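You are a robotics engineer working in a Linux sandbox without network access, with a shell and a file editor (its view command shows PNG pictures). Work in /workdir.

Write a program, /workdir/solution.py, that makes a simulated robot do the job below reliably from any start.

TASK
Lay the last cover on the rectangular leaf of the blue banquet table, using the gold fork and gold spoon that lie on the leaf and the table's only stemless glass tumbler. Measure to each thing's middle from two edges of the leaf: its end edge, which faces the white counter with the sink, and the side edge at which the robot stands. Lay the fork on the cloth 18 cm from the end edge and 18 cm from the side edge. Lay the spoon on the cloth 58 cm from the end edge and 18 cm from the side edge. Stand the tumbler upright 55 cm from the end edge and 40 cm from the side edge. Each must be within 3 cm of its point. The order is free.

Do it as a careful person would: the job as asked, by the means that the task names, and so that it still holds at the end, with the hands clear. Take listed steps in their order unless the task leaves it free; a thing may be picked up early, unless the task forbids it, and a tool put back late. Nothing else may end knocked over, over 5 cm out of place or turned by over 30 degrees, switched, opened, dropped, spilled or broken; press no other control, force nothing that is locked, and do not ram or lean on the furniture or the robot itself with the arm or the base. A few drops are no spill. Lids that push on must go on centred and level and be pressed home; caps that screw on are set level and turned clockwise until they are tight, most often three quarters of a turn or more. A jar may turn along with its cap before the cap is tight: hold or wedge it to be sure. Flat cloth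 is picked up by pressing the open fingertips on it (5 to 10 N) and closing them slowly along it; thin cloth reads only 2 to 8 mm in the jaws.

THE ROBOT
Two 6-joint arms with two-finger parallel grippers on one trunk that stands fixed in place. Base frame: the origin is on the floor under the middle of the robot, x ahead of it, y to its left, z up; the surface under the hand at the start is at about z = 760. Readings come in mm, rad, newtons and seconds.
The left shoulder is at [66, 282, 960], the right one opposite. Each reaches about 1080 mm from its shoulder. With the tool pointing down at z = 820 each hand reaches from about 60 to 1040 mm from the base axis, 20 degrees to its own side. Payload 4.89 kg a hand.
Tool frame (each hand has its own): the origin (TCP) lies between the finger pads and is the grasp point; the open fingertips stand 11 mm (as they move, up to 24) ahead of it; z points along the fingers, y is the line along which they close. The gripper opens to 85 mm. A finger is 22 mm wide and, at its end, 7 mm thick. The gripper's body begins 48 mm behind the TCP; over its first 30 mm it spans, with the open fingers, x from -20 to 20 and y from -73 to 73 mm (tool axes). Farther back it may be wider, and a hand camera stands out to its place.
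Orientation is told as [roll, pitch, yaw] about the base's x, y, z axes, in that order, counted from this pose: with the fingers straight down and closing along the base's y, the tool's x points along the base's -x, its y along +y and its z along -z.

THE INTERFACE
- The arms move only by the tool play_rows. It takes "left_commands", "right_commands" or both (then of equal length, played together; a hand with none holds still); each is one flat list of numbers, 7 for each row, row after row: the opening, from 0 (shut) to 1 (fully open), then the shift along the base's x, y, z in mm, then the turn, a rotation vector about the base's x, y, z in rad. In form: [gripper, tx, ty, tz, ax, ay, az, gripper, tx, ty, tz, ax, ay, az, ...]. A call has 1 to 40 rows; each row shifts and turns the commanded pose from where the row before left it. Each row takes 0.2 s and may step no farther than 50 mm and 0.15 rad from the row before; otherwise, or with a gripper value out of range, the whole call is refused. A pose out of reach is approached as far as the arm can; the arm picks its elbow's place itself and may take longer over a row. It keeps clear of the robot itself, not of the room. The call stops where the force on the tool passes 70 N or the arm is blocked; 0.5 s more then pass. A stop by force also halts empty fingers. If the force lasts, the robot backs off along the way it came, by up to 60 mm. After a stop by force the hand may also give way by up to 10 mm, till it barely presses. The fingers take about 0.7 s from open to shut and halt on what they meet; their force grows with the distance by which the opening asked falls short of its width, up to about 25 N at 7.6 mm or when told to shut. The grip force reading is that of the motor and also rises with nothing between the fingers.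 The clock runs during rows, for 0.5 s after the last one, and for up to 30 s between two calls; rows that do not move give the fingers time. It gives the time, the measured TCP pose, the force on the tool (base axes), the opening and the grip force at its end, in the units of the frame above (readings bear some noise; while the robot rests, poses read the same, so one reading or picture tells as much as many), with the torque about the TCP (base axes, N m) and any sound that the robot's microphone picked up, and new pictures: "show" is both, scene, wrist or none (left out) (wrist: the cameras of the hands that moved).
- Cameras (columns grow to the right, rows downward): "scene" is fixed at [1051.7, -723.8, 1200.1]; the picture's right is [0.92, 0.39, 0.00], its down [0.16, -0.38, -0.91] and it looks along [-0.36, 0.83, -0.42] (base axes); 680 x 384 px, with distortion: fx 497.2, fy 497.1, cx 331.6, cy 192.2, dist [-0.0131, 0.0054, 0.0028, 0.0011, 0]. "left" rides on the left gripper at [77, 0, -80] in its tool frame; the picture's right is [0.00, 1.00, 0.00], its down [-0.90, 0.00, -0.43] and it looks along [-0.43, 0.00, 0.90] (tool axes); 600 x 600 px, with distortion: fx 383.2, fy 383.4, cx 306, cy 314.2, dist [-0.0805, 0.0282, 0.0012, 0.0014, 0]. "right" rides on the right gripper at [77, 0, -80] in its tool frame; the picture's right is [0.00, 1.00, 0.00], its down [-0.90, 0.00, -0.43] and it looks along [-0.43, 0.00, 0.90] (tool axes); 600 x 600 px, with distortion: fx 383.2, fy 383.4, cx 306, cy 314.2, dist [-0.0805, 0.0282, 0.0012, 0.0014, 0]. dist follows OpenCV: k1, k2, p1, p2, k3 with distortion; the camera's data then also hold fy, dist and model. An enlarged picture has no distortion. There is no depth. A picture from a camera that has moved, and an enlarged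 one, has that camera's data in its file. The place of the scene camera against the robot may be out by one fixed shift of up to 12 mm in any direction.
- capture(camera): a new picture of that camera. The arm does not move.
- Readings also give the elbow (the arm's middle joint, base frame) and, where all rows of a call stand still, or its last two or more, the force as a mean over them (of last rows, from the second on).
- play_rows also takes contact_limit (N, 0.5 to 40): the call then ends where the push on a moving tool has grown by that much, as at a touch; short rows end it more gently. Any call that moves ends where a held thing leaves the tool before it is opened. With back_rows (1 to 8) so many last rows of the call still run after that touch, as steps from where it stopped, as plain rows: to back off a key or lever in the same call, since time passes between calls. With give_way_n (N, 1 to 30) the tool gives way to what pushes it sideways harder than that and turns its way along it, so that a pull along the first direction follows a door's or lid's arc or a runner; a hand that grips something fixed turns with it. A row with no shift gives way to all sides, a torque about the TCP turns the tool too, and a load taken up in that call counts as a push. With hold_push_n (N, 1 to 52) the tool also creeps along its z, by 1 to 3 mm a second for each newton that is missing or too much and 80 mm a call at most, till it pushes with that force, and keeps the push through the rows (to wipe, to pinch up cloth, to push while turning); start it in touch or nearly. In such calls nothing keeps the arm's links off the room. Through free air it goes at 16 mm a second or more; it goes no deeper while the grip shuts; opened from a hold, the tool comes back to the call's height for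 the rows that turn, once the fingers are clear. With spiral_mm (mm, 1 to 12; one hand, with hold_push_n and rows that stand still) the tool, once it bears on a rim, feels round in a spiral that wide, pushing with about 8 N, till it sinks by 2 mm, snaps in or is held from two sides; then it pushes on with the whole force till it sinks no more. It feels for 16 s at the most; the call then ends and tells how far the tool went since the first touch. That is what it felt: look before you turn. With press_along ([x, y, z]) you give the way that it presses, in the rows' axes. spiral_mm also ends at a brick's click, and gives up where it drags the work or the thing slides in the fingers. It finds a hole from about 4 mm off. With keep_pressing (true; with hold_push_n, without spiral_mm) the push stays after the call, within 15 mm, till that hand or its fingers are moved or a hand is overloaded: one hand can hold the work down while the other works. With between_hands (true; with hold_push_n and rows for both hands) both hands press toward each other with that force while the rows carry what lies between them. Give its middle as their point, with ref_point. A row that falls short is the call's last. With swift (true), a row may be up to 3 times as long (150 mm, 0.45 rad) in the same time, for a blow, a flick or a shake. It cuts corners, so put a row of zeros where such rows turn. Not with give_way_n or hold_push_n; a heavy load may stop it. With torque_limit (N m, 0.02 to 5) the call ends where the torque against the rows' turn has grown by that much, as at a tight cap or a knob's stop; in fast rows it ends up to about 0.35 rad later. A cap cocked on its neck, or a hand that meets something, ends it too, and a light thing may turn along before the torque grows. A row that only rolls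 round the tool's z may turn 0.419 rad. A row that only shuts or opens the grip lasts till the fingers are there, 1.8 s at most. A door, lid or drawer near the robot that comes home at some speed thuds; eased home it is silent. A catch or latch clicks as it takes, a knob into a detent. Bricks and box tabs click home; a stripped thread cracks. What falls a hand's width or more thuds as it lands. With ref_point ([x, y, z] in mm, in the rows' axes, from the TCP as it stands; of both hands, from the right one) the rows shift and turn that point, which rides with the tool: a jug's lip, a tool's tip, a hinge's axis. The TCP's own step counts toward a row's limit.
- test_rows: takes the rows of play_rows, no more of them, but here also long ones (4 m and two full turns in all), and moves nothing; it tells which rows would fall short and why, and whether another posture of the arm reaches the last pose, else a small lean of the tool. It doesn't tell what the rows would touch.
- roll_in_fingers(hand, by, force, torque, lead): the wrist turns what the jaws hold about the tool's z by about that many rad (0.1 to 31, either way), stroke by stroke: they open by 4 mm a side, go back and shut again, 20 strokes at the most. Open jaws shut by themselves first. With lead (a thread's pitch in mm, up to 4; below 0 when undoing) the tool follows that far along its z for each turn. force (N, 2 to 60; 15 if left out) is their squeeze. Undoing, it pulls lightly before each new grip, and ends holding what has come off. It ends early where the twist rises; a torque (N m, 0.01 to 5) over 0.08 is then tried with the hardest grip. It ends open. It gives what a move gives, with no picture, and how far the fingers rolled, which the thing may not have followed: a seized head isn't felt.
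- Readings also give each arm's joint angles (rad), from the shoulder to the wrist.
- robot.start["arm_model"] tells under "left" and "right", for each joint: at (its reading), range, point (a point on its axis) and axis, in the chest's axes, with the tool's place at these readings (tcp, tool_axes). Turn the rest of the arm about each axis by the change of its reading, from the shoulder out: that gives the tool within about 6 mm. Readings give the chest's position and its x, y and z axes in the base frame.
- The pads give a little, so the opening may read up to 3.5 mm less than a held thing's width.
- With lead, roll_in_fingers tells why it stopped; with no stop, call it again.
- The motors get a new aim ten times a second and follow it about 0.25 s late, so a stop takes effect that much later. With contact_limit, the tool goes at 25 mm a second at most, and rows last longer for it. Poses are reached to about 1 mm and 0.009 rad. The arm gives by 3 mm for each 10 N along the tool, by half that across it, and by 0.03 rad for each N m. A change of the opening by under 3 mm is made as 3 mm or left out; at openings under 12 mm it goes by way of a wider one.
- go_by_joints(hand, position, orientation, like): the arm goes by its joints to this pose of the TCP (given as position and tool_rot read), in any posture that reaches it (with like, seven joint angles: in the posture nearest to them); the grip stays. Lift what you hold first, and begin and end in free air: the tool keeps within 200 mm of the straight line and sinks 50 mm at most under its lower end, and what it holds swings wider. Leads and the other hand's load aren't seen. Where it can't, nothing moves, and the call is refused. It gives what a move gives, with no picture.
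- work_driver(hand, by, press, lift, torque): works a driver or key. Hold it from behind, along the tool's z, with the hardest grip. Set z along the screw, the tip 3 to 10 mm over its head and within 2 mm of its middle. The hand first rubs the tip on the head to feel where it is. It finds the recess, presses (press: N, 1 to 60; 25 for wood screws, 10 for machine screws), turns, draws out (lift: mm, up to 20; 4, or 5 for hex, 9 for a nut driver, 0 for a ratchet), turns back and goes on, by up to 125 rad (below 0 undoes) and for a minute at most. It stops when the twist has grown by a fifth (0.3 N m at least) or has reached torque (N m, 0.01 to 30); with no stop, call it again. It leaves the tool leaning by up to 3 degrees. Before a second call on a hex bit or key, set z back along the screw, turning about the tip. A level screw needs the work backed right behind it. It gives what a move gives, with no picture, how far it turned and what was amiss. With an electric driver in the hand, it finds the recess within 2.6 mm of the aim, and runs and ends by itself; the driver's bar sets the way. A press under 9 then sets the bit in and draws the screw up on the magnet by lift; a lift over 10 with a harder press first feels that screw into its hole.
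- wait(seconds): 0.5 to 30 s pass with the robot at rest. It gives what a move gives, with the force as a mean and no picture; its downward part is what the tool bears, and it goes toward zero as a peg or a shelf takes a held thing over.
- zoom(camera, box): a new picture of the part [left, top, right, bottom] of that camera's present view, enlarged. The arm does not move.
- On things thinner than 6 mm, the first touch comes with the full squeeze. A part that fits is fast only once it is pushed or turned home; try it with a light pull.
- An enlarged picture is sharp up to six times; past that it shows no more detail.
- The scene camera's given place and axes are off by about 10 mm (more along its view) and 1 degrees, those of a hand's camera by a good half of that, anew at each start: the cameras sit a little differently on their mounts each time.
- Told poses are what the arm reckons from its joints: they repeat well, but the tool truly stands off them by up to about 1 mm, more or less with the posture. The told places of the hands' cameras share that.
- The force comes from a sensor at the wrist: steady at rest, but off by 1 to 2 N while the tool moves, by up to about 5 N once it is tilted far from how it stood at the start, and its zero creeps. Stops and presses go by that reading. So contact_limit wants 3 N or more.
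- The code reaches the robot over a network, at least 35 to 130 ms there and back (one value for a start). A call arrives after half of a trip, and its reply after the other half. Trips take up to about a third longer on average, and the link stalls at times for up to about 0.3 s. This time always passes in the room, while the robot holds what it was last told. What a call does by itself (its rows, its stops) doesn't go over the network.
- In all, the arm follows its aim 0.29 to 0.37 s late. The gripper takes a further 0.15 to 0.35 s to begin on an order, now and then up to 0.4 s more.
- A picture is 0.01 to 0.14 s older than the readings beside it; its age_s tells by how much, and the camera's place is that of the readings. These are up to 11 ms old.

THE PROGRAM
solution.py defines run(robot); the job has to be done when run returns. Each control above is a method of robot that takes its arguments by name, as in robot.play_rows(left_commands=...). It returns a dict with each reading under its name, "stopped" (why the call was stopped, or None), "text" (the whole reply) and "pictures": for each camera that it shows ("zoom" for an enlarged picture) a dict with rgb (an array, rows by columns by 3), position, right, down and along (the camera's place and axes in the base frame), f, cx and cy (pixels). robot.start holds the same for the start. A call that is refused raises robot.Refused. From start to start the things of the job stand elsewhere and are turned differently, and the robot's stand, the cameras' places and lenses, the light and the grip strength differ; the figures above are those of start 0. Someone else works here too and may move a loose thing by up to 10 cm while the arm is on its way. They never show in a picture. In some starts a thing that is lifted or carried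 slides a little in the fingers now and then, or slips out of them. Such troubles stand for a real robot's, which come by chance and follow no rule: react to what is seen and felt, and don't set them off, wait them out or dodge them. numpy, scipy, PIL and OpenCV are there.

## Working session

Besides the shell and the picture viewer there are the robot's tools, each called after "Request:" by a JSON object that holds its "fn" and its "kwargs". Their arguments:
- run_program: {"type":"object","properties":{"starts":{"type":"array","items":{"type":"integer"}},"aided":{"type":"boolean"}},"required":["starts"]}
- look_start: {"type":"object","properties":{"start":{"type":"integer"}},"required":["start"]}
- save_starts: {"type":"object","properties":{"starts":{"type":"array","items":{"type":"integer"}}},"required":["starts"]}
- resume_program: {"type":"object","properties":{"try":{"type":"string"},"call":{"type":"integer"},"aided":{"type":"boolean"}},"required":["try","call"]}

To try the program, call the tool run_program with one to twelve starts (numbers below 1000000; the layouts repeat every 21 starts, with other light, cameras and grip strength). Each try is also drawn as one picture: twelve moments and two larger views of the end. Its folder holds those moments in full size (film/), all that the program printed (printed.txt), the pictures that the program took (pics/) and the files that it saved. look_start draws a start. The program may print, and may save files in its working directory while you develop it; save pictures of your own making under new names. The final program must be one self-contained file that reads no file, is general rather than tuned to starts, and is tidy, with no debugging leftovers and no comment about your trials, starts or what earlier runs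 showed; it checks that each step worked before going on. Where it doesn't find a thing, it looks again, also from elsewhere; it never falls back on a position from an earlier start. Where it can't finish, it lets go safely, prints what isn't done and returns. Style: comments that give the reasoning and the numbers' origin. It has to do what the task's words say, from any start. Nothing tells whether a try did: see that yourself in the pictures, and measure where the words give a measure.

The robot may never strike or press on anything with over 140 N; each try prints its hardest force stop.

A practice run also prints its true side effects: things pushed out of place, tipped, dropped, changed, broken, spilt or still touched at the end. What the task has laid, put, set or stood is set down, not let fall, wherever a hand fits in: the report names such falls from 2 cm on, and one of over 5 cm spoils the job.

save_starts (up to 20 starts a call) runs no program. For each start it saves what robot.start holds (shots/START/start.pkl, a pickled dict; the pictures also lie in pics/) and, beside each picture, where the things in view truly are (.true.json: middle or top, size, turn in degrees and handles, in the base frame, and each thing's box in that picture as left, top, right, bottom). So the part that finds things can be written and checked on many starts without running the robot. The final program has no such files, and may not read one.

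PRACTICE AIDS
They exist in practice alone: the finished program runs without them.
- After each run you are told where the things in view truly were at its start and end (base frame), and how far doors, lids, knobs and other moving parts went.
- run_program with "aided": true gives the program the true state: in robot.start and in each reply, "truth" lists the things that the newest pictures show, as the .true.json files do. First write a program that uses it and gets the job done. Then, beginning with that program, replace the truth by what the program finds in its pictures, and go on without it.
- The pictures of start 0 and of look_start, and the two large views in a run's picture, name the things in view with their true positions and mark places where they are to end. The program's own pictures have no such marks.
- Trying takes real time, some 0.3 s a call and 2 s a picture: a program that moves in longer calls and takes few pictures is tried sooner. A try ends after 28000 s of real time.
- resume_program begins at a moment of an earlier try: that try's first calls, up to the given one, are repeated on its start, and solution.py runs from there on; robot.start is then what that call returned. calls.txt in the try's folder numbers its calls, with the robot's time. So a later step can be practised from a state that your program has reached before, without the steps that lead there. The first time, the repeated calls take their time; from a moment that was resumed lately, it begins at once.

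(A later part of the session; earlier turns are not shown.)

View /workdir/runs/029_start6314/film.png

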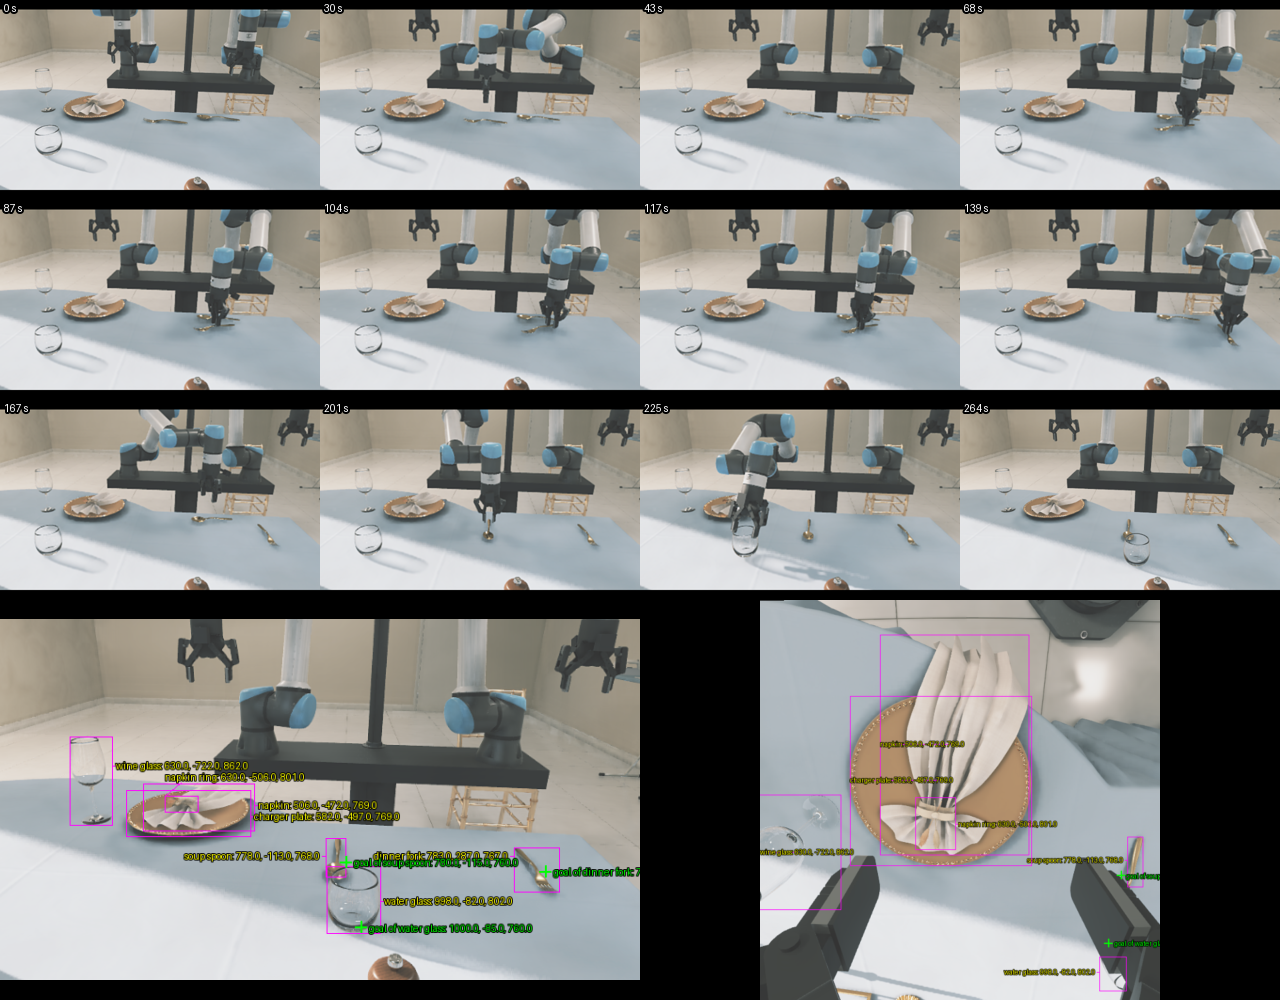

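Request:
{"fn": "run_program", "kwargs": {"starts": [10501,10502,10503,10512,10516,10500,10507,10513,10520,10508,10517,10504]}}

```text
start 10501: the program ran to its end; ended at 189 s after 74 calls; force stops 0; side effects: none; picture: runs/030_start10501/film.png
truly, at the start (base frame, mm): dinner fork middle [1071.0, 225.0, 767.0], turned -90.0 degrees; square table leaf top [1200.0, 160.0, 760.0], turned -90.0 degrees; soup spoon middle [735.0, 46.0, 768.0], turned -90.0 degrees; water glass middle [910.0, -264.0, 802.0], turned 53.0 degrees; napkin ring middle [630.0, -456.0, 801.0], turned 79.0 degrees; charger plate middle [582.0, -447.0, 769.0], turned -90.0 degrees; napkin middle [506.0, -422.0, 769.0], its own corners [[611.0, -553.0, 773.0], [646.0, -360.0, 772.0], [393.0, -322.0, 665.0], [373.0, -440.0, 686.0]], 39% lying open
truly, at the end (base frame, mm): dinner fork middle [775.0, 333.0, 767.0], turned 0.0 degrees; square table leaf top [1200.0, 160.0, 760.0], turned -90.0 degrees; soup spoon middle [779.0, -67.0, 768.0], turned 1.0 degrees; water glass middle [997.0, -36.0, 802.0], turned 65.0 degrees; napkin ring middle [630.0, -456.0, 801.0], turned 79.0 degrees; napkin middle [506.0, -422.0, 769.0], its own corners [[611.0, -553.0, 773.0], [646.0, -360.0, 772.0], [393.0, -322.0, 665.0], [373.0, -440.0, 686.0]], 39% lying open; wine glass middle [630.0, -672.0, 862.0], turned -90.0 degrees; charger plate middle [582.0, -447.0, 769.0], turned -90.0 degrees
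truly, parts that move: gas slider slides from 0 (shut) to 9 (open) mm: 0 at the start, 0 to 0 on the way, 0 at the end; igniter key slides from 0 (shut) to 5 (open) mm: -0 at the start, -0 to -0 on the way, -0 at the end
Trying again: the right hand was stopped: stopped in row 1 (right hand): the held thing left the tool; the commanded pose is now the measured one.

start 10502: the program ran to its end; ended at 178 s after 67 calls; force stops 0; side effects: none; picture: runs/030_start10502/film.png
truly, at the start (base frame, mm): dinner fork middle [992.0, 14.0, 767.0], turned -90.0 degrees; square table leaf top [1200.0, 110.0, 760.0], turned -90.0 degrees; soup spoon middle [886.0, 56.0, 768.0], turned -90.0 degrees; water glass middle [954.0, -416.0, 802.0], turned -36.0 degrees; napkin ring middle [630.0, -506.0, 801.0], turned 79.0 degrees; napkin middle [506.0, -472.0, 769.0], its own corners [[611.0, -603.0, 773.0], [646.0, -410.0, 772.0], [393.0, -372.0, 665.0], [373.0, -490.0, 686.0]], 39% lying open; charger plate middle [582.0, -497.0, 769.0], turned -90.0 degrees; wine glass middle [630.0, -722.0, 862.0], turned -90.0 degrees
truly, at the end (base frame, mm): dinner fork middle [777.0, 285.0, 767.0], turned 0.0 degrees; square table leaf top [1200.0, 110.0, 760.0], turned -90.0 degrees; soup spoon middle [779.0, -115.0, 768.0], turned 0.0 degrees; water glass middle [997.0, -85.0, 802.0], turned -7.0 degrees; napkin ring middle [630.0, -506.0, 801.0], turned 79.0 degrees; napkin middle [506.0, -472.0, 769.0], its own corners [[611.0, -603.0, 773.0], [646.0, -410.0, 772.0], [393.0, -372.0, 665.0], [373.0, -490.0, 686.0]], 39% lying open; charger plate middle [582.0, -497.0, 769.0], turned -90.0 degrees; wine glass middle [630.0, -722.0, 862.0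], turned -90.0 degrees
truly, parts that move: gas slider slides from 0 (shut) to 9 (open) mm: 0 at the start, 0 to 0 on the way, 0 at the end; igniter key slides from 0 (shut) to 5 (open) mm: -0 at the start, -0 to -0 on the way, -0 at the end

start 10503: the program ran to its end; ended at 191 s after 73 calls; force stops 0; side effects: none; picture: runs/030_start10503/film.png
truly, at the start (base frame, mm): dinner fork middle [1024.0, 221.0, 767.0], turned -90.0 degrees; square table leaf top [1200.0, 110.0, 760.0], turned -90.0 degrees; soup spoon middle [787.0, 31.0, 768.0], turned -90.0 degrees; water glass middle [952.0, -521.0, 802.0], turned -50.0 degrees; napkin ring middle [630.0, -506.0, 801.0], turned 79.0 degrees; napkin middle [506.0, -472.0, 769.0], its own corners [[611.0, -603.0, 773.0], [646.0, -410.0, 772.0], [393.0, -372.0, 665.0], [373.0, -490.0, 686.0]], 39% lying open; charger plate middle [582.0, -497.0, 769.0], turned -90.0 degrees; wine glass middle [630.0, -722.0, 862.0], turned -90.0 degrees
truly, at the end (base frame, mm): dinner fork middle [776.0, 286.0, 767.0], turned 0.0 degrees; square table leaf top [1200.0, 110.0, 760.0], turned -90.0 degrees; soup spoon middle [777.0, -116.0, 768.0], turned 0.0 degrees; water glass middle [997.0, -86.0, 802.0], turned 26.0 degrees; napkin ring middle [630.0, -506.0, 801.0], turned 79.0 degrees; napkin middle [506.0, -472.0, 769.0], its own corners [[611.0, -603.0, 773.0], [646.0, -410.0, 772.0], [393.0, -372.0, 665.0], [373.0, -490.0, 686.0]], 39% lying open; charger plate middle [582.0, -497.0, 769.0], turned -90.0 degrees; wine glass middle [630.0, -722.0, 862.0], turned -90.0 degrees
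truly, parts that move: gas slider slides from 0 (shut) to 9 (open) mm: 0 at the start, 0 to 0 on the way, 0 at the end; igniter key slides from 0 (shut) to 5 (open) mm: -0 at the start, -0 to -0 on the way, -0 at the end
Trying again: the fork no longer shows under the fingers.

start 10512: the program ran to its end; ended at 164 s after 63 calls; force stops 0; side effects: none; picture: runs/030_start10512/film.png
truly, at the start (base frame, mm): dinner fork middle [971.0, 3.0, 767.0], turned -90.0 degrees; square table leaf top [1200.0, 160.0, 760.0], turned -90.0 degrees; soup spoon middle [684.0, 37.0, 768.0], turned -90.0 degrees; water glass middle [965.0, -351.0, 802.0], turned 135.0 degrees; napkin ring middle [630.0, -456.0, 801.0], turned 79.0 degrees; charger plate middle [582.0, -447.0, 769.0], turned -90.0 degrees; napkin middle [506.0, -422.0, 769.0], its own corners [[611.0, -553.0, 773.0], [646.0, -360.0, 772.0], [393.0, -322.0, 665.0], [373.0, -440.0, 686.0]], 39% lying open
truly, at the end (base frame, mm): dinner fork middle [777.0, 338.0, 767.0], turned 0.0 degrees; square table leaf top [1200.0, 160.0, 760.0], turned -90.0 degrees; soup spoon middle [777.0, -64.0, 768.0], turned 1.0 degrees; water glass middle [997.0, -34.0, 802.0], turned 168.0 degrees; napkin ring middle [630.0, -456.0, 801.0], turned 79.0 degrees; napkin middle [506.0, -422.0, 769.0], its own corners [[611.0, -553.0, 773.0], [646.0, -360.0, 772.0], [393.0, -322.0, 665.0], [373.0, -440.0, 686.0]], 39% lying open; wine glass middle [630.0, -672.0, 862.0], turned -90.0 degrees; charger plate middle [582.0, -447.0, 769.0], turned -90.0 degrees
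truly, parts that move: gas slider slides from 0 (shut) to 9 (open) mm: 0 at the start, 0 to 0 on the way, 0 at the end; igniter key slides from 0 (shut) to 5 (open) mm: -0 at the start, -0 to -0 on the way, -0 at the end
Trying again: the spoon no longer shows under the fingers.

start 10516: the program ran to its end; ended at 213 s after 73 calls; force stops 0; side effects: none; picture: runs/030_start10516/film.png
truly, at the start (base frame, mm): dinner fork middle [970.0, -89.0, 767.0], turned -90.0 degrees; square table leaf top [1200.0, 160.0, 760.0], turned -90.0 degrees; soup spoon middle [884.0, 23.0, 768.0], turned -90.0 degrees; water glass middle [1093.0, -330.0, 802.0], turned 59.0 degrees; napkin ring middle [630.0, -456.0, 801.0], turned 79.0 degrees; charger plate middle [582.0, -447.0, 769.0], turned -90.0 degrees; napkin middle [506.0, -422.0, 769.0], its own corners [[611.0, -553.0, 773.0], [646.0, -360.0, 772.0], [393.0, -322.0, 665.0], [373.0, -440.0, 686.0]], 39% lying open
truly, at the end (base frame, mm): dinner fork middle [781.0, 335.0, 767.0], turned 0.0 degrees; square table leaf top [1200.0, 160.0, 760.0], turned -90.0 degrees; soup spoon middle [779.0, -63.0, 768.0], turned 0.0 degrees; water glass middle [998.0, -37.0, 802.0], turned 91.0 degrees; napkin ring middle [630.0, -456.0, 801.0], turned 79.0 degrees; napkin middle [506.0, -422.0, 769.0], its own corners [[611.0, -553.0, 773.0], [646.0, -360.0, 772.0], [393.0, -322.0, 665.0], [373.0, -440.0, 686.0]], 39% lying open; wine glass middle [630.0, -672.0, 862.0], turned -90.0 degrees; charger plate middle [582.0, -447.0, 769.0], turned -90.0 degrees
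truly, parts that move: gas slider slides from 0 (shut) to 9 (open) mm: 0 at the start, 0 to 0 on the way, 0 at the end

start 10500: the program ran to its end; ended at 152 s after 55 calls; force stops 0; side effects: none; picture: runs/030_start10500/film.png
truly, at the start (base frame, mm): dinner fork middle [940.0, -6.0, 767.0], turned -90.0 degrees; square table leaf top [1200.0, 110.0, 760.0], turned -90.0 degrees; soup spoon middle [611.0, 143.0, 768.0], turned -90.0 degrees; water glass middle [859.0, -302.0, 802.0], turned -155.0 degrees; napkin middle [506.0, -472.0, 769.0], its own corners [[611.0, -603.0, 773.0], [646.0, -410.0, 772.0], [393.0, -372.0, 665.0], [373.0, -490.0, 686.0]], 39% lying open; napkin ring middle [630.0, -506.0, 801.0], turned 79.0 degrees; charger plate middle [582.0, -497.0, 769.0], turned -90.0 degrees
truly, at the end (base frame, mm): dinner fork middle [774.0, 284.0, 767.0], turned 0.0 degrees; square table leaf top [1200.0, 110.0, 760.0], turned -90.0 degrees; soup spoon middle [775.0, -114.0, 768.0], turned 0.0 degrees; water glass middle [996.0, -89.0, 802.0], turned -144.0 degrees; napkin ring middle [630.0, -506.0, 801.0], turned 79.0 degrees; napkin middle [506.0, -472.0, 769.0], its own corners [[611.0, -603.0, 773.0], [646.0, -410.0, 772.0], [393.0, -372.0, 665.0], [373.0, -490.0, 686.0]], 39% lying open; charger plate middle [582.0, -497.0, 769.0], turned -90.0 degrees; wine glass middle [630.0, -722.0, 862.0], turned -90.0 degrees

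start 10507: the program ran to its end; ended at 153 s after 53 calls; force stops 0; side effects: none; picture: runs/030_start10507/film.png
truly, at the start (base frame, mm): dinner fork middle [708.0, -77.0, 767.0], turned 0.0 degrees; square table leaf top [690.0, 450.0, 760.0], turned 0.0 degrees; soup spoon middle [764.0, -25.0, 768.0], turned 0.0 degrees; water glass middle [1118.0, 464.0, 802.0], turned 165.0 degrees; gas slider middle [635.0, 680.0, 785.0], slid to 0.0 (shut 0.0, open 9.0)
truly, at the end (base frame, mm): dinner fork middle [515.0, 27.0, 767.0], turned 90.0 degrees; square table leaf top [690.0, 450.0, 760.0], turned 0.0 degrees; soup spoon middle [913.0, 32.0, 768.0], turned 90.0 degrees; water glass middle [885.0, 250.0, 802.0], turned 135.0 degrees; gas lighter middle [635.0, 756.0, 770.0], turned 0.0 degrees; igniter key middle [635.0, 728.0, 785.0], slid to -0.0 (shut 0.0, open 5.0)
truly, parts that move: gas slider slides from 0 (shut) to 9 (open) mm: 0 at the start, 0 to 0 on the way, 0 at the end; igniter key slides from 0 (shut) to 5 (open) mm: -0 at the start, -0 to -0 on the way, -0 at the end

start 10513: the program ran to its end; ended at 155 s after 56 calls; force stops 0; side effects: none; picture: runs/030_start10513/film.png
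truly, at the start (base frame, mm): dinner fork middle [613.0, 251.0, 767.0], turned 0.0 degrees; square table leaf top [690.0, 450.0, 760.0], turned 0.0 degrees; soup spoon middle [854.0, 94.0, 768.0], turned 0.0 degrees; water glass middle [1083.0, 446.0, 802.0], turned 17.0 degrees; gas slider middle [635.0, 688.0, 785.0], slid to 0.0 (shut 0.0, open 9.0)
truly, at the end (base frame, mm): dinner fork middle [517.0, 27.0, 767.0], turned 90.0 degrees; soup spoon middle [917.0, 29.0, 768.0], turned 90.0 degrees; water glass middle [884.0, 251.0, 802.0], turned -21.0 degrees; gas slider middle [635.0, 688.0, 785.0], slid to 0.0 (shut 0.0, open 9.0); gas lighter middle [635.0, 764.0, 770.0], turned 0.0 degrees
truly, parts that move: gas slider slides from 0 (shut) to 9 (open) mm: 0 at the start, 0 to 0 on the way, 0 at the end
Trying again: the fork no longer shows under the fingers.

start 10520: the program ran to its end; ended at 171 s after 67 calls; force stops 0; side effects: none; picture: runs/030_start10520/film.png
truly, at the start (base frame, mm): dinner fork middle [805.0, 64.0, 767.0], turned -90.0 degrees; square table leaf top [1200.0, 210.0, 760.0], turned -90.0 degrees; soup spoon middle [629.0, 217.0, 768.0], turned -90.0 degrees; water glass middle [1106.0, -321.0, 802.0], turned 152.0 degrees; napkin ring middle [630.0, -406.0, 801.0], turned 79.0 degrees; charger plate middle [582.0, -397.0, 769.0], turned -90.0 degrees; napkin middle [506.0, -372.0, 769.0], its own corners [[611.0, -503.0, 773.0], [646.0, -310.0, 772.0], [393.0, -272.0, 665.0], [373.0, -390.0, 686.0]], 39% lying open; wine glass middle [630.0, -622.0, 862.0], turned -90.0 degrees
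truly, at the end (base frame, mm): dinner fork middle [780.0, 385.0, 767.0], turned 0.0 degrees; square table leaf top [1200.0, 210.0, 760.0], turned -90.0 degrees; soup spoon middle [779.0, -15.0, 768.0], turned 0.0 degrees; water glass middle [997.0, 15.0, 802.0], turned -173.0 degrees; wine glass middle [630.0, -622.0, 862.0], turned -90.0 degrees; napkin ring middle [630.0, -406.0, 801.0], turned 79.0 degrees; napkin middle [506.0, -372.0, 769.0], its own corners [[611.0, -503.0, 773.0], [646.0, -310.0, 772.0], [393.0, -272.0, 665.0], [373.0, -390.0, 686.0]], 39% lying open; charger plate middle [582.0, -397.0, 769.0], turned -90.0 degrees
Trying again: the fork no longer shows under the fingers.
Trying again: the left hand was stopped: stopped in row 7 (left hand): the held thing left the tool; the commanded pose is now the measured one.

start 10508: the program ran to its end; ended at 145 s after 52 calls; force stops 0; side effects: none; picture: runs/030_start10508/film.png
truly, at the start (base frame, mm): dinner fork middle [974.0, 111.0, 767.0], turned -90.0 degrees; square table leaf top [1200.0, 210.0, 760.0], turned -90.0 degrees; soup spoon middle [673.0, 14.0, 768.0], turned -90.0 degrees; water glass middle [990.0, -265.0, 802.0], turned 172.0 degrees; napkin ring middle [630.0, -406.0, 801.0], turned 79.0 degrees; napkin middle [506.0, -372.0, 769.0], its own corners [[611.0, -503.0, 773.0], [646.0, -310.0, 772.0], [393.0, -272.0, 665.0], [373.0, -390.0, 686.0]], 39% lying open; charger plate middle [582.0, -397.0, 769.0], turned -90.0 degrees; wine glass middle [630.0, -622.0, 862.0], turned -90.0 degrees
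truly, at the end (base frame, mm): dinner fork middle [777.0, 385.0, 767.0], turned 0.0 degrees; square table leaf top [1200.0, 210.0, 760.0], turned -90.0 degrees; soup spoon middle [777.0, -17.0, 768.0], turned 0.0 degrees; water glass middle [996.0, 11.0, 802.0], turned -163.0 degrees; wine glass middle [630.0, -622.0, 862.0], turned -90.0 degrees; napkin ring middle [630.0, -406.0, 801.0], turned 79.0 degrees; napkin middle [506.0, -372.0, 769.0], its own corners [[611.0, -503.0, 773.0], [646.0, -310.0, 772.0], [393.0, -272.0, 665.0], [373.0, -390.0, 686.0]], 39% lying open; charger plate middle [582.0, -397.0, 769.0], turned -90.0 degrees
truly, parts that move: gas slider slides from 0 (shut) to 9 (open) mm: 0 at the start, 0 to 0 on the way, 0 at the end; igniter key slides from 0 (shut) to 5 (open) mm: -0 at the start, -0 to -0 on the way, -0 at the end

start 10517: the program ran to its end; ended at 167 s after 63 calls; force stops 0; side effects: none; picture: runs/030_start10517/film.png
truly, at the start (base frame, mm): dinner fork middle [826.0, 146.0, 767.0], turned -90.0 degrees; soup spoon middle [939.0, 75.0, 768.0], turned -90.0 degrees; water glass middle [934.0, -485.0, 802.0], turned -79.0 degrees; napkin ring middle [630.0, -406.0, 801.0], turned 79.0 degrees; charger plate middle [582.0, -397.0, 769.0], turned -90.0 degrees; napkin middle [506.0, -372.0, 769.0], its own corners [[611.0, -503.0, 773.0], [646.0, -310.0, 772.0], [393.0, -272.0, 665.0], [373.0, -390.0, 686.0]], 39% lying open; wine glass middle [630.0, -622.0, 862.0], turned -90.0 degrees
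truly, at the end (base frame, mm): dinner fork middle [781.0, 386.0, 767.0], turned 0.0 degrees; square table leaf top [1200.0, 210.0, 760.0], turned -90.0 degrees; soup spoon middle [783.0, -12.0, 768.0], turned 0.0 degrees; water glass middle [998.0, 13.0, 802.0], turned 0.0 degrees; wine glass middle [630.0, -622.0, 862.0], turned -90.0 degrees; napkin ring middle [630.0, -406.0, 801.0], turned 79.0 degrees; napkin middle [506.0, -372.0, 769.0], its own corners [[611.0, -503.0, 773.0], [646.0, -310.0, 772.0], [393.0, -272.0, 665.0], [373.0, -390.0, 686.0]], 39% lying open; charger plate middle [582.0, -397.0, 769.0], turned -90.0 degrees
Trying again: the fork no longer shows under the fingers.

start 10504: the program ran to its end; ended at 159 s after 59 calls; force stops 0; side effects: none; picture: runs/030_start10504/film.png
truly, at the start (base frame, mm): dinner fork middle [817.0, -62.0, 767.0], turned -90.0 degrees; square table leaf top [1200.0, 210.0, 760.0], turned -90.0 degrees; soup spoon middle [875.0, 72.0, 768.0], turned -90.0 degrees; water glass middle [989.0, -467.0, 802.0], turned 146.0 degrees; napkin ring middle [630.0, -406.0, 801.0], turned 79.0 degrees; charger plate middle [582.0, -397.0, 769.0], turned -90.0 degrees; napkin middle [506.0, -372.0, 769.0], its own corners [[611.0, -503.0, 773.0], [646.0, -310.0, 772.0], [393.0, -272.0, 665.0], [373.0, -390.0, 686.0]], 39% lying open; wine glass middle [630.0, -622.0, 862.0], turned -90.0 degrees
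truly, at the end (base frame, mm): dinner fork middle [775.0, 385.0, 767.0], turned -1.0 degrees; square table leaf top [1200.0, 210.0, 760.0], turned -90.0 degrees; soup spoon middle [777.0, -14.0, 768.0], turned 0.0 degrees; water glass middle [996.0, 15.0, 802.0], turned -137.0 degrees; wine glass middle [630.0, -622.0, 862.0], turned -90.0 degrees; napkin ring middle [630.0, -406.0, 801.0], turned 79.0 degrees; napkin middle [506.0, -372.0, 769.0], its own corners [[611.0, -503.0, 773.0], [646.0, -310.0, 772.0], [393.0, -272.0, 665.0], [373.0, -390.0, 686.0]], 39% lying open; charger plate middle [582.0, -397.0, 769.0], turned -90.0 degrees
```

```bash
cd /workdir && md5sum solution.py && grep -c "DEBUG\|open(\|truth" solution.py; D=$(ls -d runs/028_* runs/029_* runs/030_*); echo "tries: $(echo $D | wc -w)"; echo "with a slip out: $(for d in $D; do grep -l 'left the tool' $d/printed.txt; done 2>/dev/null | wc -l)"; echo "with slip or slide: $(for d in $D; do grep -l 'left the tool\|slid in' $d/printed.txt; done 2>/dev/null | wc -l)"; for d in $D; do cat $d/printed.txt 2>/dev/null; done | sed 's/stopped in row [0-9]*//' | cut -c1-100 | sort | uniq -c; sed -n 1,14p solution.py
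```

```text
fc54bfdd5b1344f6d437e00b1e5dc8e9  solution.py
0
tries: 36
with a slip out: 12
with slip or slide: 12
     12 Trying again: the fork no longer shows under the fingers.
     14 Trying again: the left hand was stopped:  (left hand): the held thing left the tool; the commanded p
      4 Trying again: the right hand was stopped:  (right hand): the held thing left the tool; the commanded
      5 Trying again: the spoon no longer shows under the fingers.
      1 Trying again: the spoon slid in the jaws.
      2 Trying again: the tumbler slid in the jaws.
"""Lay the last cover: fork, spoon and tumbler at their points on the table's leaf.

Plan
  1. Correct each hand camera's mount from the outline of its own finger pads.
  2. Find the leaf's corner, then the three things, in pictures from both hands.
  3. Move one thing at a time: look again from close by, grip, carry it just over the
     cloth, set it down, and measure where it lies.  A piece that is too far to grip is
     first drawn nearer with the fingertips.
  4. Measure all three once more, and redo any that is off.

Lengths are in mm and angles in rad, in the base frame.  A hand's pose is
[x, y, z, yaw, lean, pitch]: yaw is the way its camera faces, lean tips the fingers
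along their closing line, and pitch tips them forward, away from the camera.
"""
```

View /workdir/runs/030_start10507/film.png

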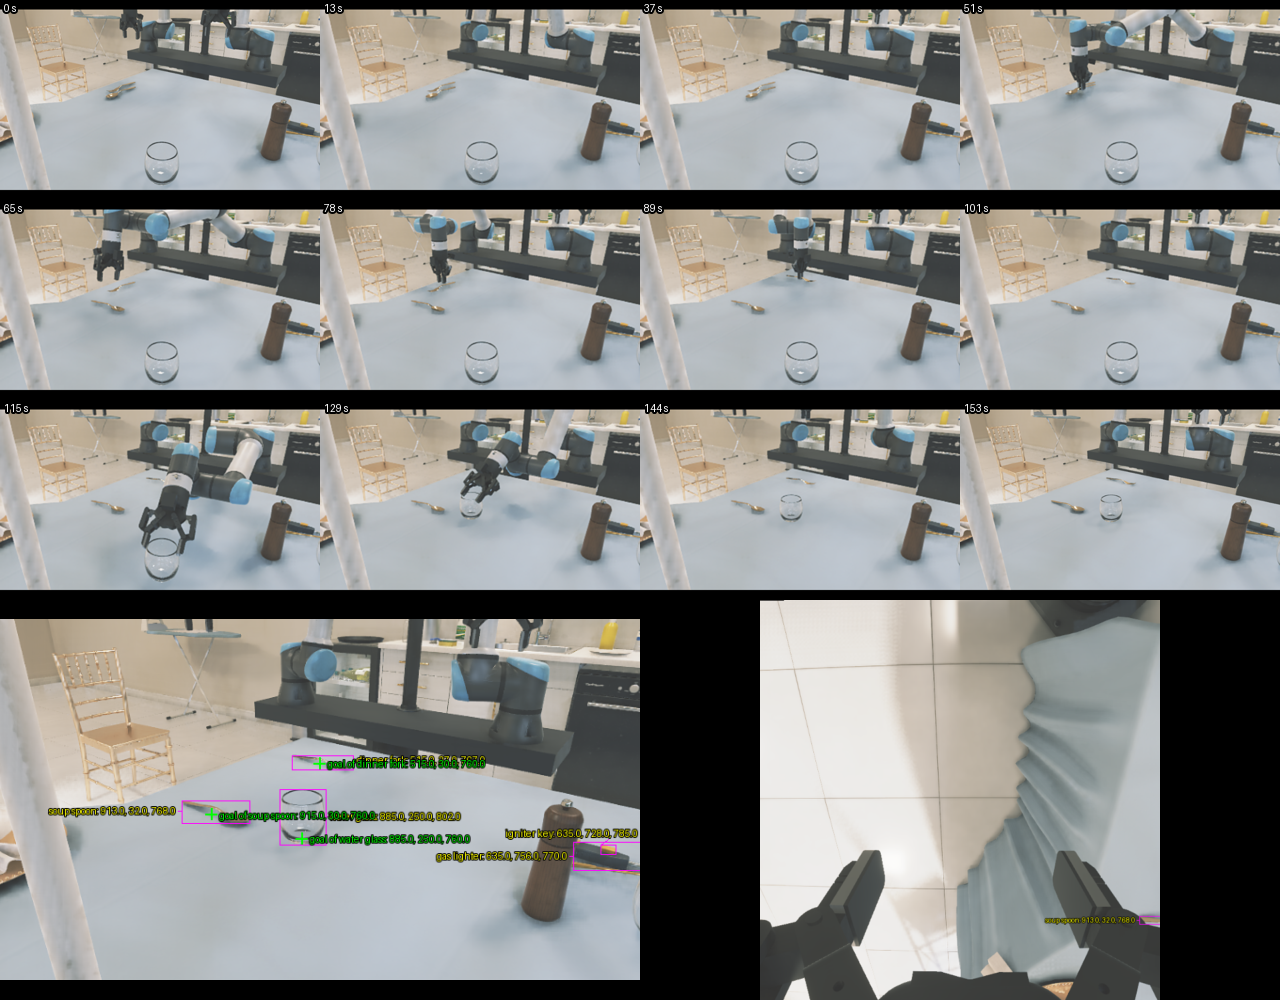

